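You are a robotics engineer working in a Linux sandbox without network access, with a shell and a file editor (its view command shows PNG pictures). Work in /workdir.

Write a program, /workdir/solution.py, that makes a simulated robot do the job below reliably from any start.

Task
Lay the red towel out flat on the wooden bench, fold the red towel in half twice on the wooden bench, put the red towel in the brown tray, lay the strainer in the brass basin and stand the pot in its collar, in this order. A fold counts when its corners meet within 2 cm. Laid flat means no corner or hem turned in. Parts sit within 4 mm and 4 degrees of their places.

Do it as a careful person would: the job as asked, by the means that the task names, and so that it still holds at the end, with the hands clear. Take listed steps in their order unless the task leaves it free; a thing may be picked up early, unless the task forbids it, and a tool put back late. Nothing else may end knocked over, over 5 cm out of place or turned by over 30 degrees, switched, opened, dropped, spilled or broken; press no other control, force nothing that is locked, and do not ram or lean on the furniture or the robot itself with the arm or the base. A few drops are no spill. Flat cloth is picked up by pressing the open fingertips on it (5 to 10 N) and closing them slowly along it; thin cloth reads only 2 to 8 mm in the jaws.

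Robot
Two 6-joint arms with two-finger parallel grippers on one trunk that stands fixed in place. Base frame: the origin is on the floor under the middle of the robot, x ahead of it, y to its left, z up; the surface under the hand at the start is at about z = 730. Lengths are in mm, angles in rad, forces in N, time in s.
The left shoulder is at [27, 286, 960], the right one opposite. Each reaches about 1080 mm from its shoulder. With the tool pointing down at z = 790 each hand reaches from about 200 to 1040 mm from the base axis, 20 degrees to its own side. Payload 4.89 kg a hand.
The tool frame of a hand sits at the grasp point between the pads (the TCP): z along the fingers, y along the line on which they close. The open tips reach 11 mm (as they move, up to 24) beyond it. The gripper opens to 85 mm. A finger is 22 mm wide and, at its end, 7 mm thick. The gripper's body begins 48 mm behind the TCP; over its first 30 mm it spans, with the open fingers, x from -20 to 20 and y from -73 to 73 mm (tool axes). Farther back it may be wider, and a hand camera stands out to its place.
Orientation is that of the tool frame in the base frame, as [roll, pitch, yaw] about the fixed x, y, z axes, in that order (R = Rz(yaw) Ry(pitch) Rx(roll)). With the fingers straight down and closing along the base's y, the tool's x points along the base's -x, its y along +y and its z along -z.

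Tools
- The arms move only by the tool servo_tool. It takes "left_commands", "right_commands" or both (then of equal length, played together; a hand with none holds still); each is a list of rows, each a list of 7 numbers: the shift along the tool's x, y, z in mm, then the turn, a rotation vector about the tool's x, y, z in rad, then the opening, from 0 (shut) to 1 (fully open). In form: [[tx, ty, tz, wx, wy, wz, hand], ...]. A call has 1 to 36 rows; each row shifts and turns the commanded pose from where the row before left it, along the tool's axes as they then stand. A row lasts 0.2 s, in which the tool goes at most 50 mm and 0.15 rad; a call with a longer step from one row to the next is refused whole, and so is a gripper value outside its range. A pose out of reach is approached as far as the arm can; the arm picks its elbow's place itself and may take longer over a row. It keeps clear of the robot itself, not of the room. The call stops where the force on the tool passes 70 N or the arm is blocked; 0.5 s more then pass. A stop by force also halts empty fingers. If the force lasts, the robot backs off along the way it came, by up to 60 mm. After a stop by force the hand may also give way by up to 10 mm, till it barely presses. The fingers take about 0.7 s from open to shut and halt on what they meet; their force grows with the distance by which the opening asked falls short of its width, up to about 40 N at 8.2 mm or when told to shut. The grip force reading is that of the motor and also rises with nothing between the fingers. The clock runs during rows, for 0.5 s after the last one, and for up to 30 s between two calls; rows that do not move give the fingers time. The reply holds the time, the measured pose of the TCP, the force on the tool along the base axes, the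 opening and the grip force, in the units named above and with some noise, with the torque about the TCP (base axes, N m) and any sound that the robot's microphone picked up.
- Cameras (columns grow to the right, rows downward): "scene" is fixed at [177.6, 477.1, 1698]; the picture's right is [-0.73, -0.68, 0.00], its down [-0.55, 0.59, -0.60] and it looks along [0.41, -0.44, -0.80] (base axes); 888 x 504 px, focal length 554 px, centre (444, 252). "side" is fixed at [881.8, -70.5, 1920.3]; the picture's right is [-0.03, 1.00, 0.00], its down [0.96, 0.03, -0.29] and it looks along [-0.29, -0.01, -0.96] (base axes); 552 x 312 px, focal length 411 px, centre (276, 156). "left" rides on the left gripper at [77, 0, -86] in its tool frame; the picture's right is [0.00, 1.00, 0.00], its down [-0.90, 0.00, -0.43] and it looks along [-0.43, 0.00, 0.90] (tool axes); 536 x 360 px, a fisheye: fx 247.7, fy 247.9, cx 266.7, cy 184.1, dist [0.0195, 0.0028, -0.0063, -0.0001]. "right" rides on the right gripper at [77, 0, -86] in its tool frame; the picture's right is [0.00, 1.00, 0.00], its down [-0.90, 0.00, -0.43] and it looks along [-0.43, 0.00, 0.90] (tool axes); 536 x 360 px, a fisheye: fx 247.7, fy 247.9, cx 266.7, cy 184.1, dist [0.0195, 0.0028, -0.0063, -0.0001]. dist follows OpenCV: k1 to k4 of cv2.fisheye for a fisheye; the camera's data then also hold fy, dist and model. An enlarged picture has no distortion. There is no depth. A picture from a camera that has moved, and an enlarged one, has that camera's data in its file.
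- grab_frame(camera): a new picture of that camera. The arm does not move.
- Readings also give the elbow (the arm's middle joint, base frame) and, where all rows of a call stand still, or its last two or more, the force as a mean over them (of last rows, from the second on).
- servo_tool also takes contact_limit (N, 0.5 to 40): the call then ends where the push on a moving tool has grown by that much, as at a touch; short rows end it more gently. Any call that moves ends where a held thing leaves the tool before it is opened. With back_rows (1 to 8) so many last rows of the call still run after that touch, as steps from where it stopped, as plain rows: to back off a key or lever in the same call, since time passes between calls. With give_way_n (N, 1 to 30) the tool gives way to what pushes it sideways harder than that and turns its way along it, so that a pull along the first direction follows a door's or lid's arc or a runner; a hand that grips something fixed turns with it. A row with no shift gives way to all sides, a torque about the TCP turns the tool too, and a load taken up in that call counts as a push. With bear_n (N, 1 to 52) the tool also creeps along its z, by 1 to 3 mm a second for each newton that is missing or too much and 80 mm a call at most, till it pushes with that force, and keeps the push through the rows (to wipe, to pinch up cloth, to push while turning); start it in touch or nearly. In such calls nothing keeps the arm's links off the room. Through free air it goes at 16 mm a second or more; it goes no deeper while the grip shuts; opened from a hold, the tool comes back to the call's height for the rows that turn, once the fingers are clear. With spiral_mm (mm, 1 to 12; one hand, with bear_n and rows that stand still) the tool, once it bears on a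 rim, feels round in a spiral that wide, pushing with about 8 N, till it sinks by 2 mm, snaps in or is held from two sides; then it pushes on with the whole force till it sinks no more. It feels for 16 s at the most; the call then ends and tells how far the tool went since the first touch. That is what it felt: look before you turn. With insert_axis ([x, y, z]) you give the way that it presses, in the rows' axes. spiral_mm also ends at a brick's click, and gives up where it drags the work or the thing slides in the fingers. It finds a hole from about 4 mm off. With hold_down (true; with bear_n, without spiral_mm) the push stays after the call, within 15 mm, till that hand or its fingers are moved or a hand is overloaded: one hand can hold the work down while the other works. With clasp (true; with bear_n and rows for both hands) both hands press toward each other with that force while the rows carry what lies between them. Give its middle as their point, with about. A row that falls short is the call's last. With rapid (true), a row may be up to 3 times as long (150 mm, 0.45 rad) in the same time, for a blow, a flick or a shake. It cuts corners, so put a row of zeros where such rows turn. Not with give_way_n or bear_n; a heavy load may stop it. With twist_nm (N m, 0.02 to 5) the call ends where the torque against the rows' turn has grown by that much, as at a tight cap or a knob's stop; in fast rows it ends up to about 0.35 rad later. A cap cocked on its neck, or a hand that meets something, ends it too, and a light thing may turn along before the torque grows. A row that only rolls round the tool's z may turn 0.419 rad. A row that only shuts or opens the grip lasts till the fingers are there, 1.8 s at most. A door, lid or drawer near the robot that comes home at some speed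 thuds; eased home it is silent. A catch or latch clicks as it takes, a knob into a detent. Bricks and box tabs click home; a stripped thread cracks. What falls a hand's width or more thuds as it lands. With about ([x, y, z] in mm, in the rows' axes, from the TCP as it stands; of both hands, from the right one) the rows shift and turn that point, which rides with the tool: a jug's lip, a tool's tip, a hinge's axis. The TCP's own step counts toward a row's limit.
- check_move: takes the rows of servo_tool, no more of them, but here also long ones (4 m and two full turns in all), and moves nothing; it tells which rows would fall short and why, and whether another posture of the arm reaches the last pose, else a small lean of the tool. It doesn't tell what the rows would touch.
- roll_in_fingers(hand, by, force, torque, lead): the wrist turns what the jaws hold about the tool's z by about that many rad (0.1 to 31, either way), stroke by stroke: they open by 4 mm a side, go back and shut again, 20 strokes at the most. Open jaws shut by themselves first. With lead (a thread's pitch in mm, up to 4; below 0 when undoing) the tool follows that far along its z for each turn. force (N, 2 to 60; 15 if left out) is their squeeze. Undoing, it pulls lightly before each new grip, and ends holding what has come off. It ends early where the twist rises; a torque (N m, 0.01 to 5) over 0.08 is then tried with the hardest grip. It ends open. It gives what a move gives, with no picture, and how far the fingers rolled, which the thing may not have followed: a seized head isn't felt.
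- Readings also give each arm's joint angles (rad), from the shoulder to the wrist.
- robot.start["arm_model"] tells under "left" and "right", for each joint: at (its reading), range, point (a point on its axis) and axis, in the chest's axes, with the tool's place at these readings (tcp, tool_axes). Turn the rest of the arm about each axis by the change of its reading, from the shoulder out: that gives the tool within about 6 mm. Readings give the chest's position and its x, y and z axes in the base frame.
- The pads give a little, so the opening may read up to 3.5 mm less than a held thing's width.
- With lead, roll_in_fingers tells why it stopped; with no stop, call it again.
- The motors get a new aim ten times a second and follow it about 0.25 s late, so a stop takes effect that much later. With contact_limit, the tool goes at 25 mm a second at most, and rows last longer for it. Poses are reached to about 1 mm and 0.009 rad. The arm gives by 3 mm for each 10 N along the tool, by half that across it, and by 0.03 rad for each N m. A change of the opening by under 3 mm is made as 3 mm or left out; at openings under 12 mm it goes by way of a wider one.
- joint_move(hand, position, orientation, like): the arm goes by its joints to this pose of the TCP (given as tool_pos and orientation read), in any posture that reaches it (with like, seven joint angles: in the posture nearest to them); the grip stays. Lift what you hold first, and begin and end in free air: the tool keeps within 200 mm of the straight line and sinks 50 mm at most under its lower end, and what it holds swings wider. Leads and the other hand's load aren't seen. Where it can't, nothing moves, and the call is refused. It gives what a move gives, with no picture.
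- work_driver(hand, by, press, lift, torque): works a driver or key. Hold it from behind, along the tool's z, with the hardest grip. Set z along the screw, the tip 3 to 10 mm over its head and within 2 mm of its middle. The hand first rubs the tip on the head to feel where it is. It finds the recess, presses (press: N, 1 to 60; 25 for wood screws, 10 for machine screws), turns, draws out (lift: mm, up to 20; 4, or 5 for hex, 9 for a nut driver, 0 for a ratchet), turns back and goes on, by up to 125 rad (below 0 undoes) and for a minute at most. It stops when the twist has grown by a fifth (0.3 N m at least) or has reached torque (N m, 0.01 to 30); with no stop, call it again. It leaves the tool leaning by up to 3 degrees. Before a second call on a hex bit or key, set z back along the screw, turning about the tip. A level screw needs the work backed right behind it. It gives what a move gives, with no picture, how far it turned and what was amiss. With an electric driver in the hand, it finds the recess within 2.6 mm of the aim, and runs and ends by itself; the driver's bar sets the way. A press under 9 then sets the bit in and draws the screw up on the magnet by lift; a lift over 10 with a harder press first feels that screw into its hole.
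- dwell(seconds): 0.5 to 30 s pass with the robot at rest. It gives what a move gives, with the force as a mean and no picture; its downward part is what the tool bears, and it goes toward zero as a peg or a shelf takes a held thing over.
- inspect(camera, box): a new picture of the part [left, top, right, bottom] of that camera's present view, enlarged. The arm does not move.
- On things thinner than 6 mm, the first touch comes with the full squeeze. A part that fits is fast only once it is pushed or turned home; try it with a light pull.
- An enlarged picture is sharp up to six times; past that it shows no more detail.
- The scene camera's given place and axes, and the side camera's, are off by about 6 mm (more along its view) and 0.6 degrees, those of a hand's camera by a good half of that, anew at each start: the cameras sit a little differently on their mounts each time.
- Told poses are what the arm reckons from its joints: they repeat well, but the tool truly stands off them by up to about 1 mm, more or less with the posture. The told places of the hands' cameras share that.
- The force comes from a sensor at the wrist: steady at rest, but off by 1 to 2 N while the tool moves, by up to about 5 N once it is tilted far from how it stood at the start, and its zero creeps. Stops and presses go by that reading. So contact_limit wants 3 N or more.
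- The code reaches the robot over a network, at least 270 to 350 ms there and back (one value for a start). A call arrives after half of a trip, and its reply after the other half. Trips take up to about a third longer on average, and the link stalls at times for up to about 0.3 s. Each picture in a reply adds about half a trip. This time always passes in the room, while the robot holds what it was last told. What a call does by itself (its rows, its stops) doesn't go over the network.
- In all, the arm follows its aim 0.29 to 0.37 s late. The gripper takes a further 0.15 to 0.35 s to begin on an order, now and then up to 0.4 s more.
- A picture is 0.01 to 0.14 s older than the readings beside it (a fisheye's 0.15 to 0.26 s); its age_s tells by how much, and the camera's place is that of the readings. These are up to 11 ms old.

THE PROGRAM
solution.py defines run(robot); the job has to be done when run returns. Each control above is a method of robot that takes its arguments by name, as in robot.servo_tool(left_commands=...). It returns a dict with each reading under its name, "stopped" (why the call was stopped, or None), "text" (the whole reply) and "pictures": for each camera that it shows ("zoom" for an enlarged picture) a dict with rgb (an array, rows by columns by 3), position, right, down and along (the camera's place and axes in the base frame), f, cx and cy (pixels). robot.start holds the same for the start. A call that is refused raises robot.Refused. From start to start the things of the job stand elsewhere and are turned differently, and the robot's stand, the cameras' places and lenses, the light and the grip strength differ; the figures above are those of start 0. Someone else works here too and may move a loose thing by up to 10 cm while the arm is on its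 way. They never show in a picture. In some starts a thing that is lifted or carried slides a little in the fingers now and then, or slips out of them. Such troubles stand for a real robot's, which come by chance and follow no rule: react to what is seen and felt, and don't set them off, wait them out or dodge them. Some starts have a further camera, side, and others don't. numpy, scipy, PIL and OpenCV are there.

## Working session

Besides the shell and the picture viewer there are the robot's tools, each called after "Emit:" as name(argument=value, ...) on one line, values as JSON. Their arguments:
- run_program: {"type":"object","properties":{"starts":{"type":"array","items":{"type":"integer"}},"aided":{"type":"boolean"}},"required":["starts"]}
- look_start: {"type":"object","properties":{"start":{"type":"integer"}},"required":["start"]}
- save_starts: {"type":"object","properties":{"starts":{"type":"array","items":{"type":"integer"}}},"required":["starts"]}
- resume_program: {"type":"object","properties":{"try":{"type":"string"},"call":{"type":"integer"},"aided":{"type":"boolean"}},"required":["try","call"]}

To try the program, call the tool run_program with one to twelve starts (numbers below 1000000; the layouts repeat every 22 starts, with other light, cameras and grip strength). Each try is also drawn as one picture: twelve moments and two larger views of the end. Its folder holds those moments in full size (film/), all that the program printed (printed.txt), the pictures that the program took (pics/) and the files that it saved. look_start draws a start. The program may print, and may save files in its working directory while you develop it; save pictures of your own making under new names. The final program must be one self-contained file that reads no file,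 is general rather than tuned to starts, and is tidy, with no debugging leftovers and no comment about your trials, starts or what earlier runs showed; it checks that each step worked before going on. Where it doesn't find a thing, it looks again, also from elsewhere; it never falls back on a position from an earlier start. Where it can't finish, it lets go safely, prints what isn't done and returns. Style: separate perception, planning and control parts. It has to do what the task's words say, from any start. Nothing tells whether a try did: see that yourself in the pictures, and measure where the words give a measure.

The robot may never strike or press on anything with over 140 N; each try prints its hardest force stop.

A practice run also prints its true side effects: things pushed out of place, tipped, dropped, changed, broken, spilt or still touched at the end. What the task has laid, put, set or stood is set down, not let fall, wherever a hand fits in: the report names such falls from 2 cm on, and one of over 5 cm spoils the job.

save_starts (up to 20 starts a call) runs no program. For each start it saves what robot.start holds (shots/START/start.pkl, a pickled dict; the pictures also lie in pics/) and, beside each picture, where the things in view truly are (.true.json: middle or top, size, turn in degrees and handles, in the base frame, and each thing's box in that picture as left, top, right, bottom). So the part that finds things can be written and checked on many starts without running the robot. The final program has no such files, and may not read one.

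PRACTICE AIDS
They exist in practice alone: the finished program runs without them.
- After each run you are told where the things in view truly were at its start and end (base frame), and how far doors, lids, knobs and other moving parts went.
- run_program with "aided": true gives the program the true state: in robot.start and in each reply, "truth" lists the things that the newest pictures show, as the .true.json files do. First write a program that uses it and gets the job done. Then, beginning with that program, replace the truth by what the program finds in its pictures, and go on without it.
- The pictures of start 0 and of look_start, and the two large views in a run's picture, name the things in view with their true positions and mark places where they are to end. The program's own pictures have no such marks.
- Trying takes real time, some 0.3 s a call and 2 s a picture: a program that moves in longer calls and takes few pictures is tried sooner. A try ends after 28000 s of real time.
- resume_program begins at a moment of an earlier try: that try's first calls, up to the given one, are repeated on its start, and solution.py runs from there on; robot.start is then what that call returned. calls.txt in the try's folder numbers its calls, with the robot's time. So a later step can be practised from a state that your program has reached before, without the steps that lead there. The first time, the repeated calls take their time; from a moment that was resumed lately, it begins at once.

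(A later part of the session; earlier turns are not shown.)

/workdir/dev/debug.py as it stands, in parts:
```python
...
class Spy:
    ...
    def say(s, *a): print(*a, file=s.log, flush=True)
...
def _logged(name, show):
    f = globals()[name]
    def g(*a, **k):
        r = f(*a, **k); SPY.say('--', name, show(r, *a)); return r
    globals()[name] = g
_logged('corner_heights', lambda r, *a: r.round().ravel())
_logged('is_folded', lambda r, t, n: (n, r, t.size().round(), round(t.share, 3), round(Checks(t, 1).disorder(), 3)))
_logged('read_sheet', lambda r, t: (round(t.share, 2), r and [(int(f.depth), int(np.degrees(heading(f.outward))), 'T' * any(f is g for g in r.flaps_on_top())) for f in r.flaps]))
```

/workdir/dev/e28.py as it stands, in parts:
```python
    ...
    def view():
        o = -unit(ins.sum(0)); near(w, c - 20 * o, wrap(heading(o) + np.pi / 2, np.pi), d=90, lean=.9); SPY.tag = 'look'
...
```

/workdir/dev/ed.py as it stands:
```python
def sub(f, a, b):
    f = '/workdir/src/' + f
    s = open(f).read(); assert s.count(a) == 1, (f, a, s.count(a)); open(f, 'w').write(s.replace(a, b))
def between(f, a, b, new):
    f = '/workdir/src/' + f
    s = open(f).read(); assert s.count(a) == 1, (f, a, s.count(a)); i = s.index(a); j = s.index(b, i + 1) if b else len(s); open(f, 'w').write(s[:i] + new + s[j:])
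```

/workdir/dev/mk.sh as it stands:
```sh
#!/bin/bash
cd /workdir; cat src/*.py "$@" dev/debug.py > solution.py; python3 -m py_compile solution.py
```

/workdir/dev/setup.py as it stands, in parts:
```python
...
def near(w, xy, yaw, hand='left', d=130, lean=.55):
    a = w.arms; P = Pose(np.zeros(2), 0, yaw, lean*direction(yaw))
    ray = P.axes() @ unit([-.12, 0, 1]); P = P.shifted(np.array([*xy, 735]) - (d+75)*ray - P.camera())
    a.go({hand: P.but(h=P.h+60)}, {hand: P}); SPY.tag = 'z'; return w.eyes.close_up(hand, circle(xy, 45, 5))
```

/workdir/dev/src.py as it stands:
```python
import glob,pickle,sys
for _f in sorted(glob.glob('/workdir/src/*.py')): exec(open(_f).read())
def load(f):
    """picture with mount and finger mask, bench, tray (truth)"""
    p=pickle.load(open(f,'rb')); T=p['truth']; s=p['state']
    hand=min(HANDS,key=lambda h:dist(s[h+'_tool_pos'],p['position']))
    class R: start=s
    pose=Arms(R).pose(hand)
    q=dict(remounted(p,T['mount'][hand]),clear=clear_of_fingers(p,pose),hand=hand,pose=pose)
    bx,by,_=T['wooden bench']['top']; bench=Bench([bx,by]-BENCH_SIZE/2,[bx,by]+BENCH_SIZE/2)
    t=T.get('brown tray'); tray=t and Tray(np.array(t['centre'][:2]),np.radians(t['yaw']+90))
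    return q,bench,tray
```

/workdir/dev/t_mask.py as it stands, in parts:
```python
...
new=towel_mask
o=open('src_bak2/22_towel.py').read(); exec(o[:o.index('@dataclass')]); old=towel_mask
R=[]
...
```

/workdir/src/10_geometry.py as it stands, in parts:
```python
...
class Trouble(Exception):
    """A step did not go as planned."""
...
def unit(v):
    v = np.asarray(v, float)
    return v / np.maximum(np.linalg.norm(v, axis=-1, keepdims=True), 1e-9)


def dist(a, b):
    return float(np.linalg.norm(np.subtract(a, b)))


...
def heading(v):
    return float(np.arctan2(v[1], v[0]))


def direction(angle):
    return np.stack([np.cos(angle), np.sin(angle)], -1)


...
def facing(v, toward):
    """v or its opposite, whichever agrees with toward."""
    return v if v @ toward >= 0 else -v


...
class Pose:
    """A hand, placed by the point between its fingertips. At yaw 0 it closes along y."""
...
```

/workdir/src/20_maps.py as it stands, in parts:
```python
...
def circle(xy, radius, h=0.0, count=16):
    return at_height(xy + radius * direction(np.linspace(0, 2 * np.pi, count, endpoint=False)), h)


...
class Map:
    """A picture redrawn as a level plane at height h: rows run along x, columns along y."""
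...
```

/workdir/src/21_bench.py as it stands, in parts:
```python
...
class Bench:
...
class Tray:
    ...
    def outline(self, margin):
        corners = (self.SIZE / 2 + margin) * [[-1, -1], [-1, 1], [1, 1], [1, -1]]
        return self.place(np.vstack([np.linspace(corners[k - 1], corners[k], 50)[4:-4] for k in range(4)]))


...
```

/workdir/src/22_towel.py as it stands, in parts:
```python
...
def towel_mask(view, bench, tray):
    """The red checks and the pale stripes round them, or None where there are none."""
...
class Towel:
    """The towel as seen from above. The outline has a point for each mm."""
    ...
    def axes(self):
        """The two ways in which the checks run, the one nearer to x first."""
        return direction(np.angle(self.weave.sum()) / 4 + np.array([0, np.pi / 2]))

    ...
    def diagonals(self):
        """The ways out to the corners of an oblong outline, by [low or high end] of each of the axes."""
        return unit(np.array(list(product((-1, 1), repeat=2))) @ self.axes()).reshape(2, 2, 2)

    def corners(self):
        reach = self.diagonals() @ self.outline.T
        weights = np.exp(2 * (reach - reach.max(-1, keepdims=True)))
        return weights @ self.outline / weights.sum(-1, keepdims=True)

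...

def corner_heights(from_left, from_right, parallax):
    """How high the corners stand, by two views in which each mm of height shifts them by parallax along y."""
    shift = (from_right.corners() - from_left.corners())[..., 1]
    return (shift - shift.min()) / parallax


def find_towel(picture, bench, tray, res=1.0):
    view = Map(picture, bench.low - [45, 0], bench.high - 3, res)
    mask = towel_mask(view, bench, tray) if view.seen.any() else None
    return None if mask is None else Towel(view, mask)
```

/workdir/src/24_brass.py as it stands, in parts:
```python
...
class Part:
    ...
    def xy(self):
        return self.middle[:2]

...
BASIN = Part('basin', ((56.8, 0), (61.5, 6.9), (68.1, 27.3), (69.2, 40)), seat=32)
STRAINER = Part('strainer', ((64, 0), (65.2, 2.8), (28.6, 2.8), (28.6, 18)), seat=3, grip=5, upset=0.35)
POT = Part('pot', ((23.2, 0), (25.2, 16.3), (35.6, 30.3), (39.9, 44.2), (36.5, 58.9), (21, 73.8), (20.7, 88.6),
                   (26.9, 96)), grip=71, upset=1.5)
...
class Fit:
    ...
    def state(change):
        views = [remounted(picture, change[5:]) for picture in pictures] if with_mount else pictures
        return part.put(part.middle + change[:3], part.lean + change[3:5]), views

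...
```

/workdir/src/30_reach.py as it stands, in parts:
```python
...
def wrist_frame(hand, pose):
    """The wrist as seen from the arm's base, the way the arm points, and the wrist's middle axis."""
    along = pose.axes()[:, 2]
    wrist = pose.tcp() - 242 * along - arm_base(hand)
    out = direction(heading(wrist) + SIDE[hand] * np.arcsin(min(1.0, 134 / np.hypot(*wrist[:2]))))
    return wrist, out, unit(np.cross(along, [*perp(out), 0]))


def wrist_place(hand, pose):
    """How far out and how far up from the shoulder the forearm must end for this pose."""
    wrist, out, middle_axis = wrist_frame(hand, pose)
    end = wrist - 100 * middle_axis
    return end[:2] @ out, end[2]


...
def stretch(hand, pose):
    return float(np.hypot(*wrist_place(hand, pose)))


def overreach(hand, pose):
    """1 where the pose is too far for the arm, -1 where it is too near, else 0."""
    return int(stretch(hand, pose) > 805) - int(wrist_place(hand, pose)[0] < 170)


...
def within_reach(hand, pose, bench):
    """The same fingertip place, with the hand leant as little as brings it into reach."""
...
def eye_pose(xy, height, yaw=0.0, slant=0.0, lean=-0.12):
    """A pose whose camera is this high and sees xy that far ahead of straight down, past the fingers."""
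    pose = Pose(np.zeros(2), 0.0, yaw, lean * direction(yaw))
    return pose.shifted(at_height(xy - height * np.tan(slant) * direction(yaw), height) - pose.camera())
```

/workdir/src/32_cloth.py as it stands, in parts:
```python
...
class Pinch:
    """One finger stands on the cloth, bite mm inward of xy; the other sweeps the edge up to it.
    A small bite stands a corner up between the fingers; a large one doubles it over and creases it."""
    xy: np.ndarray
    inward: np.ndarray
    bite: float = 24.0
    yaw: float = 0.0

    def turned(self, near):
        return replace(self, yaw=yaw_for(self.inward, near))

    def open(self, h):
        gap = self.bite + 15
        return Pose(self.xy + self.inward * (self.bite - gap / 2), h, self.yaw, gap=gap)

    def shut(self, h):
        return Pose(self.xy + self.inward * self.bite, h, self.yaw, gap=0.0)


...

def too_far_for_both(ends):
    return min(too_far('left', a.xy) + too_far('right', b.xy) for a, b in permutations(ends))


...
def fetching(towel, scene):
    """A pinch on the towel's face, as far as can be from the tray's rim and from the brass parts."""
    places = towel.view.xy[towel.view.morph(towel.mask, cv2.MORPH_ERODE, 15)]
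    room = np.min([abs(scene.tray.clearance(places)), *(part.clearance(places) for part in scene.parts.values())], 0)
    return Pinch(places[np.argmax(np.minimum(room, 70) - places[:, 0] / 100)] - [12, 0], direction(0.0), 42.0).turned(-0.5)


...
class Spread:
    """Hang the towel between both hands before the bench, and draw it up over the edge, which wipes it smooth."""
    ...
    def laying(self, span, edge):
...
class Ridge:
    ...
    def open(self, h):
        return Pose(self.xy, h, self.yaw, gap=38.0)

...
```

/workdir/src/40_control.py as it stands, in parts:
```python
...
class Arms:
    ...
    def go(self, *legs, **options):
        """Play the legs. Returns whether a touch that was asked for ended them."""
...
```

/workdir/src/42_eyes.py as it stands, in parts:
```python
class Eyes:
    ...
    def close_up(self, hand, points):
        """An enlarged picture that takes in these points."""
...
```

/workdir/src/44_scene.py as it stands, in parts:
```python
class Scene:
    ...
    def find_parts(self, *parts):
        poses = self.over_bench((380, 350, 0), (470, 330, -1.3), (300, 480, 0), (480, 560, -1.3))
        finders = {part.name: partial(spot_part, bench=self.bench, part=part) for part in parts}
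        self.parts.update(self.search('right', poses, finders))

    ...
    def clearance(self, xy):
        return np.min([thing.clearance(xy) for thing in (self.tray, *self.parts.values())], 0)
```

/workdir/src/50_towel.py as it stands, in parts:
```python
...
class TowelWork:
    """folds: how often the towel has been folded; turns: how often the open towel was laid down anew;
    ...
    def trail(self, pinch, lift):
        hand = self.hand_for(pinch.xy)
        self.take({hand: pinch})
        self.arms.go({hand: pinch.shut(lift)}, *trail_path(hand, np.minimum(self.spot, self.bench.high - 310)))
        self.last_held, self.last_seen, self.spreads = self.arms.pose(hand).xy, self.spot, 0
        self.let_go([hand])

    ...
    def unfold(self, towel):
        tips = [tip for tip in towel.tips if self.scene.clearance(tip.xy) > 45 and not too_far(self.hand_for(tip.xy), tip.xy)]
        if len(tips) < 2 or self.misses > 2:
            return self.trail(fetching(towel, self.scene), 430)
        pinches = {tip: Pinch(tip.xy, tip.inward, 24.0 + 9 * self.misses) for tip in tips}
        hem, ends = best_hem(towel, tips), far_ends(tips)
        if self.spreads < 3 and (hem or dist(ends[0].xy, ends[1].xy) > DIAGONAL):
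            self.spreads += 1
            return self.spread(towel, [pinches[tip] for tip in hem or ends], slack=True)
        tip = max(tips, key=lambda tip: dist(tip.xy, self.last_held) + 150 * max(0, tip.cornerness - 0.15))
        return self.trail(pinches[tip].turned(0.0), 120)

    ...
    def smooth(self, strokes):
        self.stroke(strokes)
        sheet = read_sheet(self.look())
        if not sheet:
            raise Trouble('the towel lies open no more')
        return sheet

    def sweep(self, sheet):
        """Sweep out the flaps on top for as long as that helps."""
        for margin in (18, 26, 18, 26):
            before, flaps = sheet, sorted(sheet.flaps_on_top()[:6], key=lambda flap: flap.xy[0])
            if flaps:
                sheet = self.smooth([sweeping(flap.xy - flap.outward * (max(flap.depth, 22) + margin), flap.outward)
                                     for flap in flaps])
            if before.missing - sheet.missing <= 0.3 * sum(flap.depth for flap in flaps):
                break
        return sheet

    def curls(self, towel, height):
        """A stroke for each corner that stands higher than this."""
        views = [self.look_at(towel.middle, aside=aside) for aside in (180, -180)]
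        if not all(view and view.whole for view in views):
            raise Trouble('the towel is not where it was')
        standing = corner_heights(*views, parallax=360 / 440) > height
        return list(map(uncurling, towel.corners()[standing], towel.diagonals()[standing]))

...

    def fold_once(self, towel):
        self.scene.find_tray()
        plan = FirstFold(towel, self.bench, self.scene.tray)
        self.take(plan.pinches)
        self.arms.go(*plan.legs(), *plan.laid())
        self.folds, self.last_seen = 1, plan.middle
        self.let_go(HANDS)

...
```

```bash
cd /workdir && cat dev/uc.py; python3 dev/uc.py runs/097_* runs/114_* | cut -c1-200; cat > dev/t_curl2.py <<'EOF'
exec(open('/workdir/dev/src.py').read())
rows=pickle.load(open('/tmp/curl_pairs.pkl','rb'))
def jut(t):
    out=[]
    for c,d in zip(t.corners().reshape(4,2),t.diagonals().reshape(4,2)):
        r=np.linalg.norm(t.outline-c,axis=1); near=t.outline[(r>35)&(r<70)]
        o=0
        for ax in t.axes():
            ax=facing(ax,d); side=near[(near-c)@ax>-25]
            o+=np.median(side@ax)*(ax@d) if len(side) else np.nan
        out.append((t.outline@d).max()-o)
    return np.array(out)
E=[]
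for fs in rows:
    Q=[load(f) for f in fs]; T=[find_towel(*q) for q in Q]
    a,b=map(jut,T); s=np.sign(T[0].diagonals().reshape(4,2)[:,1])
    H=(b-a)*s/0.58
    K=np.array(Q[0][0]['truth']['red towel']['own_corners']); C=T[0].corners().reshape(4,2); z=np.array([K[np.argmin(np.linalg.norm(K[:,:2]-c,axis=1)),2]-731 for c in C])
    E+=list(zip(z,H,np.where(s>0,a,b),np.where(s>0,b,a)))
E=np.array(E)
for a,b in ((-1,1),(1,4),(4,7),(7,10),(10,13),(13,30)):
  for j in (1,2,3):
    s=E[(E[:,0]>=a)&(E[:,0]<b),j]; print(a,b,j,len(s),np.sort(s).round().astype(int).tolist() if len(s)<30 else np.nanpercentile(s,[0,10,25,50,75,90,100]).round(1))
print(Q[0][0]['rgb'].shape,Q[0][0]['f'])
EOF
python3 dev/t_curl2.py
```

```text
import sys,re,numpy as np
for d in sys.argv[1:]:
    L=open(d+'/log.txt').read().split('\n'); P=lambda l:np.array(eval(l[l.index('[['):l.index(']]')+2]))
    for i,l in enumerate(L):
        if l.startswith('pic') and '[[' in l: K=P(l)
        if l=='== stroke' and L[i-1].startswith('-- corner_h'):
            N=P(next(m for m in L[i:] if m.startswith('pic'))); c=K[:,:2].mean(0)
            for a,b in zip(K,N):
                if np.abs(a-b).max()>1: u=np.sign(a[:2]-c)/1.414; print(f'{a[2]-730}>{b[2]-730}({(b-a)[:2]@u:+.0f})',end=' ')
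            print('|',end=' ')
print()
17>7(+6) | 1>1(+8) | 6>6(+1) 6>6(-1) 23>13(+11) | 20>1(+5) | 21>1(-1) | 1>1(+1) 1>1(-3) 1>1(-1) 18>6(+10) | 21>11(-1) | 10>10(-1) | 12>3(+0) | 18>1(+15) | 1>1(+1) 1>1(+22) 2>2(-79) 1>1(-53) | 
-1 1 1 87 [-5.8 -1.6 -0.2  1.2  2.6  5.2  8.4]
-1 1 2 87 [-19.9 -10.6  -7.8  -5.4  -4.   -2.3   0.2]
-1 1 3 87 [-17.2 -11.3  -6.4  -4.7  -3.7  -2.1   4.1]
1 4 1 17 [-4, -3, -1, 0, 0, 0, 0, 0, 0, 1, 1, 2, 3, 3, 3, 4, 4]
1 4 2 17 [-13, -12, -9, -7, -7, -7, -6, -5, -5, -4, -4, -4, -3, -3, -3, -3, -3]
1 4 3 17 [-11, -10, -8, -7, -7, -7, -6, -6, -5, -5, -4, -4, -3, -2, -2, -1, -1]
4 7 1 14 [-2, 0, 0, 1, 1, 1, 1, 2, 3, 4, 4, 5, 5, 6]
4 7 2 14 [-8, -6, -6, -6, -6, -5, -5, -4, -4, -4, -4, -3, -3, -2]
4 7 3 14 [-7, -5, -5, -5, -5, -4, -4, -3, -3, -3, -2, -2, -1, -1]
7 10 1 20 [1, 1, 2, 2, 2, 3, 3, 4, 5, 5, 5, 5, 5, 5, 6, 6, 6, 7, 7, 10]
7 10 2 20 [-13, -13, -10, -10, -9, -9, -9, -8, -8, -7, -7, -6, -6, -5, -5, -5, -4, -3, -3, -2]
7 10 3 20 [-13, -10, -9, -7, -6, -6, -6, -5, -5, -5, -5, -3, -2, -2, -2, -2, -2, 0, 0, 1]
10 13 1 22 [-1, -1, -1, 1, 2, 2, 3, 3, 4, 4, 4, 5, 5, 5, 5, 5, 5, 6, 6, 7, 7, 12]
10 13 2 22 [-22, -20, -18, -18, -18, -17, -14, -12, -8, -8, -8, -7, -7, -7, -6, -6, -5, -5, -5, 0, 2, 2]
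10 13 3 22 [-21, -18, -18, -17, -17, -16, -13, -11, -5, -5, -5, -5, -5, -4, -3, -3, -3, -2, 2, 2, 6, 6]
13 30 1 16 [4, 4, 4, 4, 6, 7, 7, 7, 8, 10, 10, 10, 11, 12, 15, 15]
13 30 2 16 [-19, -19, -17, -17, -16, -15, -12, -11, -11, -9, -7, -7, -6, -5, -5, -3]
13 30 3 16 [-17, -14, -14, -13, -10, -9, -9, -9, -7, -5, -2, 0, 0, 1, 1, 3]
(536, 536, 3) 283.8
```

```bash
cd /workdir && python3 dev/st.py runs/114_* runs/097_* | cut -c1-260
```

```text
114_start198 t {trail the cloth was not caught} RtS {spread the cloth was not caught} RSSkckc
  t=241 flat z [1,3,1,1] 0.97 740.0 f1 R [2,5,3] L [1,1,0] True,[154,417],0.511,0.02 
   f2 x[5,5,0,1] y[2,-2,0,2] z[13,16,1,2] P6 D16 False,[151,211],0.258,0.12 tt {trail the cloth was not caught} RtS {spread the cloth was not caught} RS end t=429
114_start200 tS {spread the cloth was not caught} RSS {spread stopped in row 19 (left hand): the held thing left the tool; the commanded pose } RS {spread the cloth was not caught} RS {spread stopped in row 6 (left hand): the held thing left the tool; the comm
  t=343 flat z [1,9,1,1] 0.99 741.0 f1 R [-5,-10,11] L [2,-6,6] True,[152,422],0.524,0.009 
   f2 x[21,6,0,-2] y[18,-5,0,-5] z[5,22,1,3] P33 D33 True,[154,218],0.271,0.015  STOW
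   f2 x[7,11,0,-2] y[20,2,0,-4] z[9,22,6,7] P26 D26 True,[160,219],0.284,0.01  end t=458
114_start202 tSS {spread stopped in row 12 (left hand): the held thing left the tool; the commanded pose } RSkSt {trail stopped in row 11 (left hand): the force on the tool passed its limit at 70 N (th} Rt {trail the cloth was not caught} Rt {trail stopped in 
114_start203 t {trail the cloth was not caught} RtS {spread the cloth was not caught} RSS {spread the cloth was not caught} RtSS {spread the cloth was not caught} RS {spread stopped in row 28 (right hand): the held thing left the tool; the commanded pose} RS {
114_start205 t {trail the cloth was not caught} RtS {spread stopped in row 8 (right hand): the held thing left the tool; the commanded pose } RS {spread stopped in row 13 (right hand): the held thing left the tool; the commanded pose} RtSc
  t=225 flat z [1,12,11,7] 0.98 742.0 f1 R [-1,-6,5] L [1,-8,8] True,[153,423],0.527,0.002 
   f2 x[-7,-4,0,0] y[-5,-21,0,-7] z[10,19,1,5] P21 D28 True,[163,215],0.273,0.001  STOW
   f2 x[-7,-5,0,1] y[-3,-19,0,-5] z[15,24,6,10] P20 D27 True,[162,217],0.279,0.002  end t=343
114_start208 tt {trail the cloth was not caught} Rtt {trail the cloth was not caught} RtS {spread the cloth was not caught} RS {spread stopped in row 16 (right hand): the held thing left the tool; the commanded pose} Rt {trail stopped in row 13 (left hand): th
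114_start209 tttS {spread the cloth was not caught} RSkS {spread stopped in row 21 (right hand): the held thing left the tool; the commanded pose} RtS {spread a pose was out of reach} RSS {spread the cloth was not caught} RtS {spread the cloth was not caught} 
114_start212 t {trail the cloth was not caught} Rtt {trail the cloth was not caught} RtS {spread the cloth was not caught} RtSSkS {spread stopped in row 26 (right hand): the held thing left the tool; the commanded pose} Rt {trail the cloth was not caught} RtS 
114_start214 ttS {spread the cloth was not caught} RS {spread a pose was out of reach} RS {spread the cloth was not caught} RtS {spread a pose was out of reach} RttS {spread the cloth was not caught} RtSS {spread the cloth was not caught} R end t=410
114_start216 t {trail the cloth was not caught} RtSS {spread the cloth was not caught} RSkSSc
  t=294 flat z [1,9,15,9] 1.0 745.0 f1 R [-5,-5,11] L [7,-11,9] True,[153,420],0.522,0.005 
   f2 x[-5,-1,0,9] y[-10,-22,0,-10] z[22,27,1,9] P22 D34 True,[161,214],0.272,0.007  STOW
   f2 x[-7,-3,0,9] y[-12,-24,0,-8] z[20,26,6,16] P24 D31 True,[162,217],0.281,0.005  end t=406
114_start217 t {trail the cloth was not caught} RttS {spread the cloth was not caught} RSSckcSSc
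  t=322 flat z [1,1,1,3] 1.0 739.0 f1 R [4,8,4] L [2,3,1] True,[153,421],0.526,0.013 
   f2 x[2,-4,0,2] y[-3,-1,0,3] z[13,16,3,3] P7 D15 True,[157,212],0.271,0.003  STOW
   f2 x[1,-4,0,2] y[0,-3,0,2] z[17,17,7,8] P8 D12 True,[158,220],0.285,0.004  end t=436
114_start218 tS {spread the cloth was not caught} RtS {spread the cloth was not caught} RS {spread a pose was out of reach} RS {spread a pose was out of reach} Rt {trail the cloth was not caught} RtS {spread the cloth was not caught} RSkkS end t=411
097_start176 ttSSkckc
  t=226 flat z [7,4,1,1] 0.98 741.0 f1 R [2,7,19] L [-4,14,-1] True,[158,426],0.532,0.014 
   f2 x[12,4,0,-2] y[17,12,0,15] z[4,15,10,12] P21 D22 True,[150,212],0.259,0.016  STOW
   f2 x[12,-10,0,-3] y[3,-21,0,2] z[10,10,11,13] P33 D33 True,[164,220],0.284,0.022  B B {set_into stopped in row 4 (right hand): the held thing left the tool; the commanded pos}  {try_to_stack stopped in row 4 (right hand): the held thing left the tool; the c
097_start177 ttSSSkc
  t=255 flat z [1,1,1,9] 0.99 742.0 f1 R [4,10,1] L [5,7,3] True,[152,410],0.503,0.008 
   f2 x[-3,-5,0,3] y[-10,-9,0,2] z[16,20,10,10] P14 D17 True,[157,209],0.262,0.019  STOW
   f2 x[7,-17,0,3] y[-12,-40,0,4] z[24,30,17,17] P48 D50 False,[182,227],0.299,0.059 ttSSkc
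  t=511 flat z [6,1,1,11] 0.98 742.0 f1 R [0,8,2] L [-35,74,7] True,[151,415],0.503,0.011 
   f2 x[-35,-29,0,-36] y[63,65,0,74] z[6,8,1,9] P82 D83 True,[148,210],0.255,0.057  STOW
   f2 x[-8,-4,0,-4] y[-29,-28,0,0] z[16,16,15,19] P30 D30 False,[155,227],0.29,0.073 tt end t=661
097_start180 tttttSSkkSkkckcSkcSkckc
  t=547 flat z [13,6,6,13] 0.99 743.0 f1 R [1,-1,20] L [10,-10,18] True,[153,423],0.527,0.006 
   f2 x[11,10,0,5] y[-2,-10,0,-6] z[9,22,1,11] P14 D25 True,[155,214],0.27,0.013  STOW
   f2 x[15,12,0,7] y[-2,-30,0,-7] z[16,23,6,22] P32 D37 False,[158,230],0.287,0.083 t {trail a pose was out of reach} RttS end t=769
097_start181 ttttSSSSkkSkkS {spread stopped in row 8 (right hand): the held thing left the tool; the commanded pose } Rkkc
  t=472 flat z [9,9,1,10] 0.99 743.0 f1 R [-12,-8,6] L [2,-4,7] True,[156,424],0.534,0.003  {fold_again the end of the strip does not lie on the rim} RtSkSkkSkc
  t=729 flat z [1,16,1,16] 0.97 746.0 end t=760
097_start183 tSSSSSSSSSStSSkkckcSkkcSkcS end t=773
097_start186 tSkSkSkSkkkSkc
  t=432 flat z [3,1,1,9] 1.0 739.0 f1 R [4,-2,2] L [3,-2,5] True,[154,421],0.526,0.002 
   f2 x[5,-1,0,3] y[-3,-5,0,-2] z[14,15,5,9] P6 D11 True,[153,209],0.261,0.0  STOW {stow stopped in row 12 (right hand): the held thing left the tool; the commanded pose i} R
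   f2 x[5,-7,0,3] y[-3,-33,0,-2] z[15,10,6,10] P34 D34 True,[164,216],0.272,0.062  STOW
   f2 x[10,-13,0,4] y[-4,-36,0,-3] z[19,11,12,17] P39 D40 False,[173,230],0.306,0.035 ttttttS end t=749
097_start187 tSSkSkc
  t=239 flat z [1,1,1,15] 0.99 748.0 f1 R [-1,-4,3] L [11,-8,14] True,[151,419],0.517,0.004 
   f2 x[13,8,0,7] y[4,-8,0,-4] z[18,16,1,5] P14 D22 True,[151,209],0.26,0.06  STOW
   f2 x[12,7,0,3] y[10,-17,0,-1] z[19,11,6,8] P27 D29 True,[161,221],0.271,0.033  STOW {stow stopped in row 12 (right hand): the arm was blocked (forearm on something outside)} R
   f2 x[19,21,0,-3] y[9,48,0,12] z[1,1,1,4] P52 D52 True,[161,225],0.272,0.053  STOW
   f2 x[79,63,0,-46] y[430,396,0,213] z[1,1,6,31] P437 D437 False,[223,425],0.491,0.21 tSSSSSS {spread the cloth was not caught} RS end t=661
097_start188 tt {trail the cloth was not caught} RtSSSkSkc
  t=312 flat z [1,1,1,3] 0.99 742.0 f1 R [1,5,0] L [1,5,2] True,[151,418],0.512,0.005 
   f2 x[-5,-2,0,2] y[4,7,0,2] z[16,16,8,8] P7 D11 True,[154,212],0.268,0.014  STOW
   f2 x[-4,-3,0,2] y[2,0,0,2] z[16,17,11,11] P6 D8 True,[156,216],0.277,0.003  B B end t=546
097_start190 ttSkkckcSkkcSkc
  t=301 flat z [1,6,2,9] 0.99 744.0 f1 R [2,3,3] L [-1,-3,1] True,[154,417],0.515,0.004 
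   f2 x[11,9,0,-1] y[-13,-5,0,-3] z[23,33,10,11] P17 D25 False,[150,210],0.254,0.125 ttSSkkSkkc
  t=618 flat z [12,5,1,8] 0.99 742.0 f1 R [0,-2,16] L [3,0,3] True,[152,421],0.518,0.007 
   f2 x[7,6,0,1] y[-2,-14,0,-2] z[11,16,6,7] P15 D18 True,[150,211],0.256,0.038  STOW {stow a pose was out of reach} R
   f2 x[8,4,0,1] y[-2,-26,0,-1] z[13,14,7,8] P26 D27 True,[149,215],0.26,0.052  STOW
   f2 x[10,1,0,2] y[-1,-30,0,2] z[18,15,14,15] P32 D32 False,[156,225],0.281,0.085 t end t=763
097_start191 tSSkSkkSkkSkcSkc
  t=415 flat z [18,8,11,1] 1.0 748.0 f1 R [0,6,27] L [8,-1,6] True,[158,420],0.522,0.007  {fold_again the cloth was not caught} Rt {trail the cloth was not caught} RtSSSkSkckc
  t=737 flat z [1,1,6,1] 0.98 740.0 f1 R [8,5,0] L [4,-5,8] True,[173,419],0.53,0.006  {fold_again the end of the strip does not lie on the rim} R end t=773
097_start195 tSS {spread stopped in row 9 (left hand): the held thing left the tool; the commanded pose i} RkkSkSkSkckcSkc
  t=438 flat z [10,3,1,13] 0.98 743.0 f1 R [1,6,22] L [5,-2,9] True,[160,421],0.527,0.015 
   f2 x[12,7,0,5] y[-5,-13,0,-2] z[11,19,6,16] P15 D20 True,[168,220],0.271,0.04  STOW {stow stopped in row 12 (right hand): the held thing left the tool; the commanded pose i} R
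   f2 x[11,3,0,4] y[-3,-28,0,-1] z[13,12,6,16] P28 D29 True,[158,216],0.268,0.032  STOW
   f2 x[15,-10,0,5] y[-6,-37,0,-4] z[13,13,14,22] P40 D40 True,[160,227],0.283,0.049  B B end t=690
097_start197 ttSS {spread stopped in row 13 (left hand): the held thing left the tool; the commanded pose } RSSkckcSkkcSkcSkc
  t=446 flat z [1,1,10,6] 0.99 740.0 f1 R [2,5,1] L [1,1,11] True,[157,422],0.527,0.006 
   f2 x[14,2,0,1] y[-21,-10,0,0] z[22,26,1,12] P25 D33 True,[153,214],0.269,0.021  STOW
   f2 x[23,-12,0,0] y[-10,-40,0,0] z[30,25,21,23] P46 D46 True,[173,225],0.28,0.04  STOW {stow the cloth was not caught} R
   f2 x[25,-11,0,1] y[-11,-40,0,-1] z[31,24,17,25] P46 D47 True,[172,226],0.291,0.037  STOW {stow the cloth was not caught} R
   f2 x[25,-9,0,0] y[-10,-40,0,0] z[30,27,8,21] P45 D45 True,[172,227],0.292,0.037  STOW {stow stopped in row 7 (right hand): the force on the tool passed its limit at 70 N (the} R
   f2 x[25,-7,0,0] y[-11,-43,0,-1] z[29,28,6,18] P45 D49 True,[172,226],0.292,0.044  STOW {stow stopped in row 12 (right hand): the force on the tool passed its limit at 70 N (th} R
   f2 x[24,-7,0,0] y[-10,-43,0,-1] z[29,28,6,13] P45 D49 True,[172,224],0.29,0.037  STOW {stow stopped in row 9 (right hand): the force on the tool passed its limit at 70 N (the} R end t=636
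```

```bash
cd /workdir && cp -r src src_bak7 && cat > /tmp/e.py <<'EOF'
exec(open('/workdir/dev/ed.py').read())
sub('32_cloth.py', "bite: float = 24.0", "bite: float = 34.0")
sub('50_towel.py', "Pinch(tip.xy, tip.inward, 24.0 + 9 * self.misses) for tip in tips}", "Pinch(tip.xy, tip.inward, 42.0 if self.misses or tip.cornerness < 0.35 else 34.0) for tip in tips}")
between('30_reach.py', "def overreach", "def too_far", '''def shoulder_pitch(hand, pose):
    """How far the upper arm leans forward."""
    (out, up), reach = wrist_place(hand, pose), stretch(hand, pose)
    return np.arctan2(out, up) - np.arccos(np.clip((425 ** 2 + reach ** 2 - 392 ** 2) / (850 * reach), -1, 1))


def overreach(hand, pose):
    """1 where the pose is too far for the arm, -1 where it is too near, else 0. The left arm passes closer to the trunk."""
    too_near = wrist_place(hand, pose)[0] < 170 or (hand == 'left' and shoulder_pitch(hand, pose) < -0.4)
    return int(stretch(hand, pose) > 805) - int(too_near)


''')
between('22_towel.py', "def corner_heights", None, '''def towel_in(view, bench, tray):
    mask = towel_mask(view, bench, tray) if view.seen.any() else None
    return None if mask is None else Towel(view, mask)


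def find_towel(picture, bench, tray, res=1.0):
    return towel_in(Map(picture, bench.low - [45, 0], bench.high - 3, res), bench, tray)


def corner_jut(picture, bench, tray, corner, outward):
    """How far a close-up shows this corner beyond the place where its two hems would meet."""
    patch = towel_in(Map(picture, corner - 130, corner + 130, res=0.5), bench, tray)
    outline = patch.outline - corner if patch else np.zeros((0, 2))
    away = np.linalg.norm(outline, axis=1)
    hems = [outline[(abs(away - 75) < 25) & (outline @ normal > -25)] @ normal
            for normal in direction(heading(outward) + np.array([-1, 1]) * np.pi / 4)]
    if not all(map(len, hems)):
        raise Trouble('the towel is not where it was')
    return (outline @ outward).max() - sum(map(np.median, hems)) / np.sqrt(2)


''')
between('50_towel.py', "    def curls", "    def fold_once", '''    def corner_heights(self, towel):
        """A raised corner seems to shift against its hems between a view from the left and one from the right."""
        heights = np.zeros(4)
        for side in (1, -1):
            self.arms.go({**self.parked, 'left': eye_pose(towel.middle + [0, 180 * side], 420)})
            for k, (corner, outward) in enumerate(zip(towel.corners(), towel.diagonals())):
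                picture = self.eyes.close_up('left', circle(corner - 50 * outward, 80))
                jut = corner_jut(picture, self.bench, self.scene.tray, corner, outward)
                heights[k] -= side * jut / outward[1] * 420 / 360
        return heights

    def flatten(self, sheet):
        """Smooth the open towel. Returns it as it then lies, and whether that is flat and in place for folding."""
        sheet, leeway = self.sweep(sheet), min(self.turns, 8) / 2
        for tries_left in (3, 2, 1, 0):
            towel = sheet.towel
            if sheet.worst > 24 or abs(sheet.axes[1][1]) < 0.95 or dist(towel.middle, self.spot) > 70:
                break
            standing = self.corner_heights(towel) > 4.5 + leeway / 2
            if not standing.any():
                return sheet, sheet.worst < 10 + leeway
            if tries_left:
                sheet = self.smooth(list(map(uncurling, towel.corners()[standing], towel.diagonals()[standing])))
        return sheet, False

''')
sub('22_towel.py', '''        """The ways out to the corners of an oblong outline, by [low or high end] of each of the axes."""
        return unit(np.array(list(product((-1, 1), repeat=2))) @ self.axes()).reshape(2, 2, 2)''', '''        """The ways out to the four corners of an oblong outline."""
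        return unit(np.array(list(product((-1, 1), repeat=2))) @ self.axes())''')
sub('50_towel.py', "            if flaps:\n", "            if flaps and sheet.worst < 50:\n")
sub('44_scene.py', "        return np.min([thing.clearance(xy) for thing in (self.tray, *self.parts.values())], 0)", '''        """The room for the fingers at these places. They may come closer to the bench's edge than to a thing."""
        things = [thing.clearance(xy) for thing in (self.tray, *self.parts.values())]
        return np.min([*things, xy[..., 0] - self.bench.low[0] + 25], 0)''')
sub('50_towel.py', "            return self.trail(fetching(towel, self.scene), 430)", "            self.scene.find_parts(BASIN, STRAINER, POT)\n            return self.trail(fetching(towel, self.scene), 430)")
EOF
python3 /tmp/e.py; python3 - <<'EOF'
import re
s=open('/workdir/dev/debug.py').read()
s=s.replace("_logged('corner_heights', lambda r, *a: r.round().ravel())\n", '''_ch = TowelWork.corner_heights
def _heights(self, towel):
    SPY.tag = 'curls'; SPY.say('== curls'); r = _ch(self, towel)
    K = np.array(SPY.truth.get('red towel', {}).get('own_corners', np.zeros((4, 3))))
    SPY.say('-- corner_heights', r.round(1).tolist(), [int(K[np.argmin(np.linalg.norm(K[:, :2]-c, axis=1)), 2]-730) for c in towel.corners()], towel.corners().round().tolist(), round(heading(towel.axes()[0]), 3)); return r
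TowelWork.corner_heights = _heights
''')
open('/workdir/dev/debug.py','w').write(s)
EOF
cat > /tmp/t.py <<'EOF'
exec(open('/workdir/dev/src.py').read())
print(shoulder_pitch('left',Pose(np.array([581.9,152.7]),1004.3-730-10.8)),shoulder_pitch('right',Pose(np.array([378.2,-630.9]),1019.8-730-10.8)))
for edge in (218,268,318,418):
  for sy in (40,150,260):
    bench=Bench(np.array([edge,-700.]),np.array([edge+820,520.])); spot=np.array([max(edge+230,580),sy])
    for span,ins in ((500,((0,-1),(0,1))),(360,((1,-1),(1,1))),(250,((1,-1),(1,1)))):
        P=[Pinch(spot+[0,span/2+30],unit(ins[0])),Pinch(spot-[0,span/2+30],unit(ins[1]))]
        S=Spread(P,spot,spot+[100,0]); out=[]
        for leg in S.laying(span,edge):
            p=leg.goals['left']; q=within_reach('left',p,bench); p2=leg.goals['right']; q2=within_reach('right',p2,bench)
            out.append('%.2f/%.2f%s'%(dist(p.lean,q.lean),dist(p2.lean,q2.lean),'!'*abs(overreach('left',q))))
        print(edge,sy,span,*out)
EOF
python3 /tmp/t.py
```

```text
0.23733386504451404 -0.28615905130115116
218 40 500 0.00/0.00 0.88/0.67 0.88/0.67 0.71/0.67 0.00/0.00 0.00/0.00 0.00/0.00
218 40 360 0.00/0.00 0.77/0.42 0.77/0.42 0.54/0.42 0.00/0.00 0.00/0.00 0.00/0.00
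218 40 250 0.00/0.00 0.65/0.23 0.65/0.23 0.46/0.23 0.00/0.00 0.00/0.00 0.00/0.00
218 150 500 0.00/0.00 0.41/0.46 0.41/0.46 0.23/0.46 0.00/0.00 0.00/0.00 0.00/0.00
218 150 360 0.00/0.00 0.72/0.05 0.72/0.05 0.55/0.05 0.00/0.00 0.00/0.00 0.00/0.00
218 150 250 0.00/0.00 0.79/0.00 0.79/0.00 0.62/0.00 0.00/0.00 0.00/0.00 0.00/0.00
218 260 500 0.00/0.00 0.00/0.05 0.00/0.05 0.00/0.05 0.00/0.00 0.00/0.00 0.00/0.00
218 260 360 0.00/0.00 0.35/0.00 0.35/0.00 0.18/0.00 0.00/0.00 0.00/0.00 0.00/0.00
218 260 250 0.00/0.00 0.62/0.00 0.62/0.00 0.38/0.00 0.00/0.00 0.00/0.00 0.00/0.04
268 40 500 0.00/0.00 0.56/0.43 0.56/0.43 0.36/0.43 0.00/0.00 0.00/0.00 0.00/0.00
268 40 360 0.00/0.00 0.53/0.23 0.53/0.23 0.31/0.23 0.00/0.00 0.00/0.00 0.00/0.00
268 40 250 0.00/0.00 0.45/0.09 0.45/0.09 0.27/0.09 0.00/0.00 0.00/0.00 0.00/0.00
268 150 500 0.00/0.00 0.23/0.27 0.23/0.27 0.00/0.27 0.00/0.00 0.00/0.00 0.00/0.00
268 150 360 0.00/0.00 0.46/0.00 0.46/0.00 0.25/0.00 0.00/0.00 0.00/0.00 0.00/0.00
268 150 250 0.00/0.00 0.56/0.00 0.56/0.00 0.34/0.00 0.00/0.00 0.00/0.00 0.00/0.00
268 260 500 0.00/0.00 0.00/0.00 0.00/0.00 0.00/0.00 0.00/0.00 0.00/0.00 0.00/0.00
268 260 360 0.00/0.00 0.18/0.00 0.18/0.00 0.00/0.00 0.00/0.00 0.00/0.00 0.00/0.00
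268 260 250 0.00/0.00 0.38/0.00 0.38/0.00 0.13/0.00 0.00/0.00 0.00/0.00 0.00/0.04
318 40 500 0.00/0.00 0.27/0.12 0.27/0.12 0.04/0.12 0.00/0.00 0.00/0.00 0.00/0.00
318 40 360 0.00/0.00 0.30/0.00 0.30/0.00 0.09/0.00 0.00/0.00 0.00/0.00 0.00/0.00
318 40 250 0.00/0.00 0.26/0.00 0.26/0.00 0.04/0.00 0.00/0.00 0.00/0.00 0.00/0.00
318 150 500 0.00/0.00 0.00/0.00 0.00/0.00 0.00/0.00 0.00/0.00 0.00/0.00 0.00/0.00
318 150 360 0.00/0.00 0.21/0.00 0.21/0.00 0.00/0.00 0.00/0.00 0.00/0.00 0.00/0.00
318 150 250 0.00/0.00 0.30/0.00 0.30/0.00 0.08/0.00 0.00/0.00 0.00/0.00 0.00/0.00
318 260 500 0.00/0.00 0.00/0.00 0.00/0.00 0.00/0.00 0.00/0.00 0.00/0.00 0.00/0.00
318 260 360 0.00/0.00 0.00/0.00 0.00/0.00 0.00/0.00 0.00/0.00 0.00/0.00 0.00/0.00
318 260 250 0.00/0.00 0.17/0.00 0.17/0.00 0.00/0.00 0.00/0.00 0.00/0.00 0.00/0.04
418 40 500 0.00/0.00 0.00/0.00 0.00/0.00 0.00/0.00 0.00/0.00 0.00/0.00 0.00/0.00
418 40 360 0.00/0.00 0.00/0.00 0.00/0.00 0.00/0.00 0.00/0.00 0.00/0.00 0.00/0.00
418 40 250 0.00/0.00 0.00/0.00 0.00/0.00 0.00/0.00 0.00/0.00 0.00/0.00 0.00/0.04
418 150 500 0.00/0.00 0.00/0.00 0.00/0.00 0.00/0.00 0.00/0.00 0.00/0.00 0.00/0.00
418 150 360 0.00/0.00 0.00/0.00 0.00/0.00 0.00/0.00 0.00/0.00 0.00/0.00 0.00/0.00
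418 150 250 0.00/0.00 0.00/0.00 0.00/0.00 0.00/0.00 0.00/0.00 0.00/0.04 0.00/0.13
418 260 500 0.00/0.00 0.00/0.00 0.00/0.00 0.00/0.00 0.00/0.00 0.00/0.00 0.00/0.00
418 260 360 0.00/0.00 0.00/0.00 0.00/0.00 0.00/0.00 0.00/0.00 0.00/0.00 0.00/0.00
418 260 250 0.00/0.00 0.00/0.00 0.00/0.00 0.00/0.00 0.00/0.00 0.00/0.19 0.00/0.31
```

```bash
cd /workdir && cat > /tmp/e.py <<'EOF'
exec(open('/workdir/dev/ed.py').read())
between('30_reach.py', "def shoulder_pitch", "def too_far", '''def meets_trunk(hand, pose):
    """Whether the upper arm leans back too far. Only the left one can, when it points outward."""
    (out, up), reach = wrist_place(hand, pose), stretch(hand, pose)
    pitch = np.arctan2(out, up) - np.arccos(np.clip((425 ** 2 + reach ** 2 - 392 ** 2) / (850 * reach), -1, 1))
    return hand == 'left' and pitch < np.interp(heading(wrist_frame(hand, pose)[1]), [-0.2, 0.1], [-0.65, -0.42])


def overreach(hand, pose):
    """1 where the pose is too far for the arm, -1 where it is too near, else 0."""
    return int(stretch(hand, pose) > 805) - int(wrist_place(hand, pose)[0] < 170 or meets_trunk(hand, pose))


''')
EOF
python3 /tmp/e.py; python3 /tmp/t.py | cut -c1-45 | head -21
cat > dev/lim2.py <<'EOF'
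_step = TowelWork.step
def _limited(self):
    if SPY.state['time'] > TMAX and not self.folds: raise RuntimeError('time')
    return _step(self)
TowelWork.step = _limited
TMAX = 480
EOF
dev/mk.sh dev/lim2.py
```

```text
Traceback (most recent call last):
  File "/tmp/t.py", line 2, in <module>
    print(shoulder_pitch('left',Pose(np.array([581.9,152.7]),1004.3-730-10.8)),shoulder_pitch('right',Pose(np.array([378.2,-630.9]),1019.8-730-10.8)))
          ^^^^^^^^^^^^^^
NameError: name 'shoulder_pitch' is not defined
```

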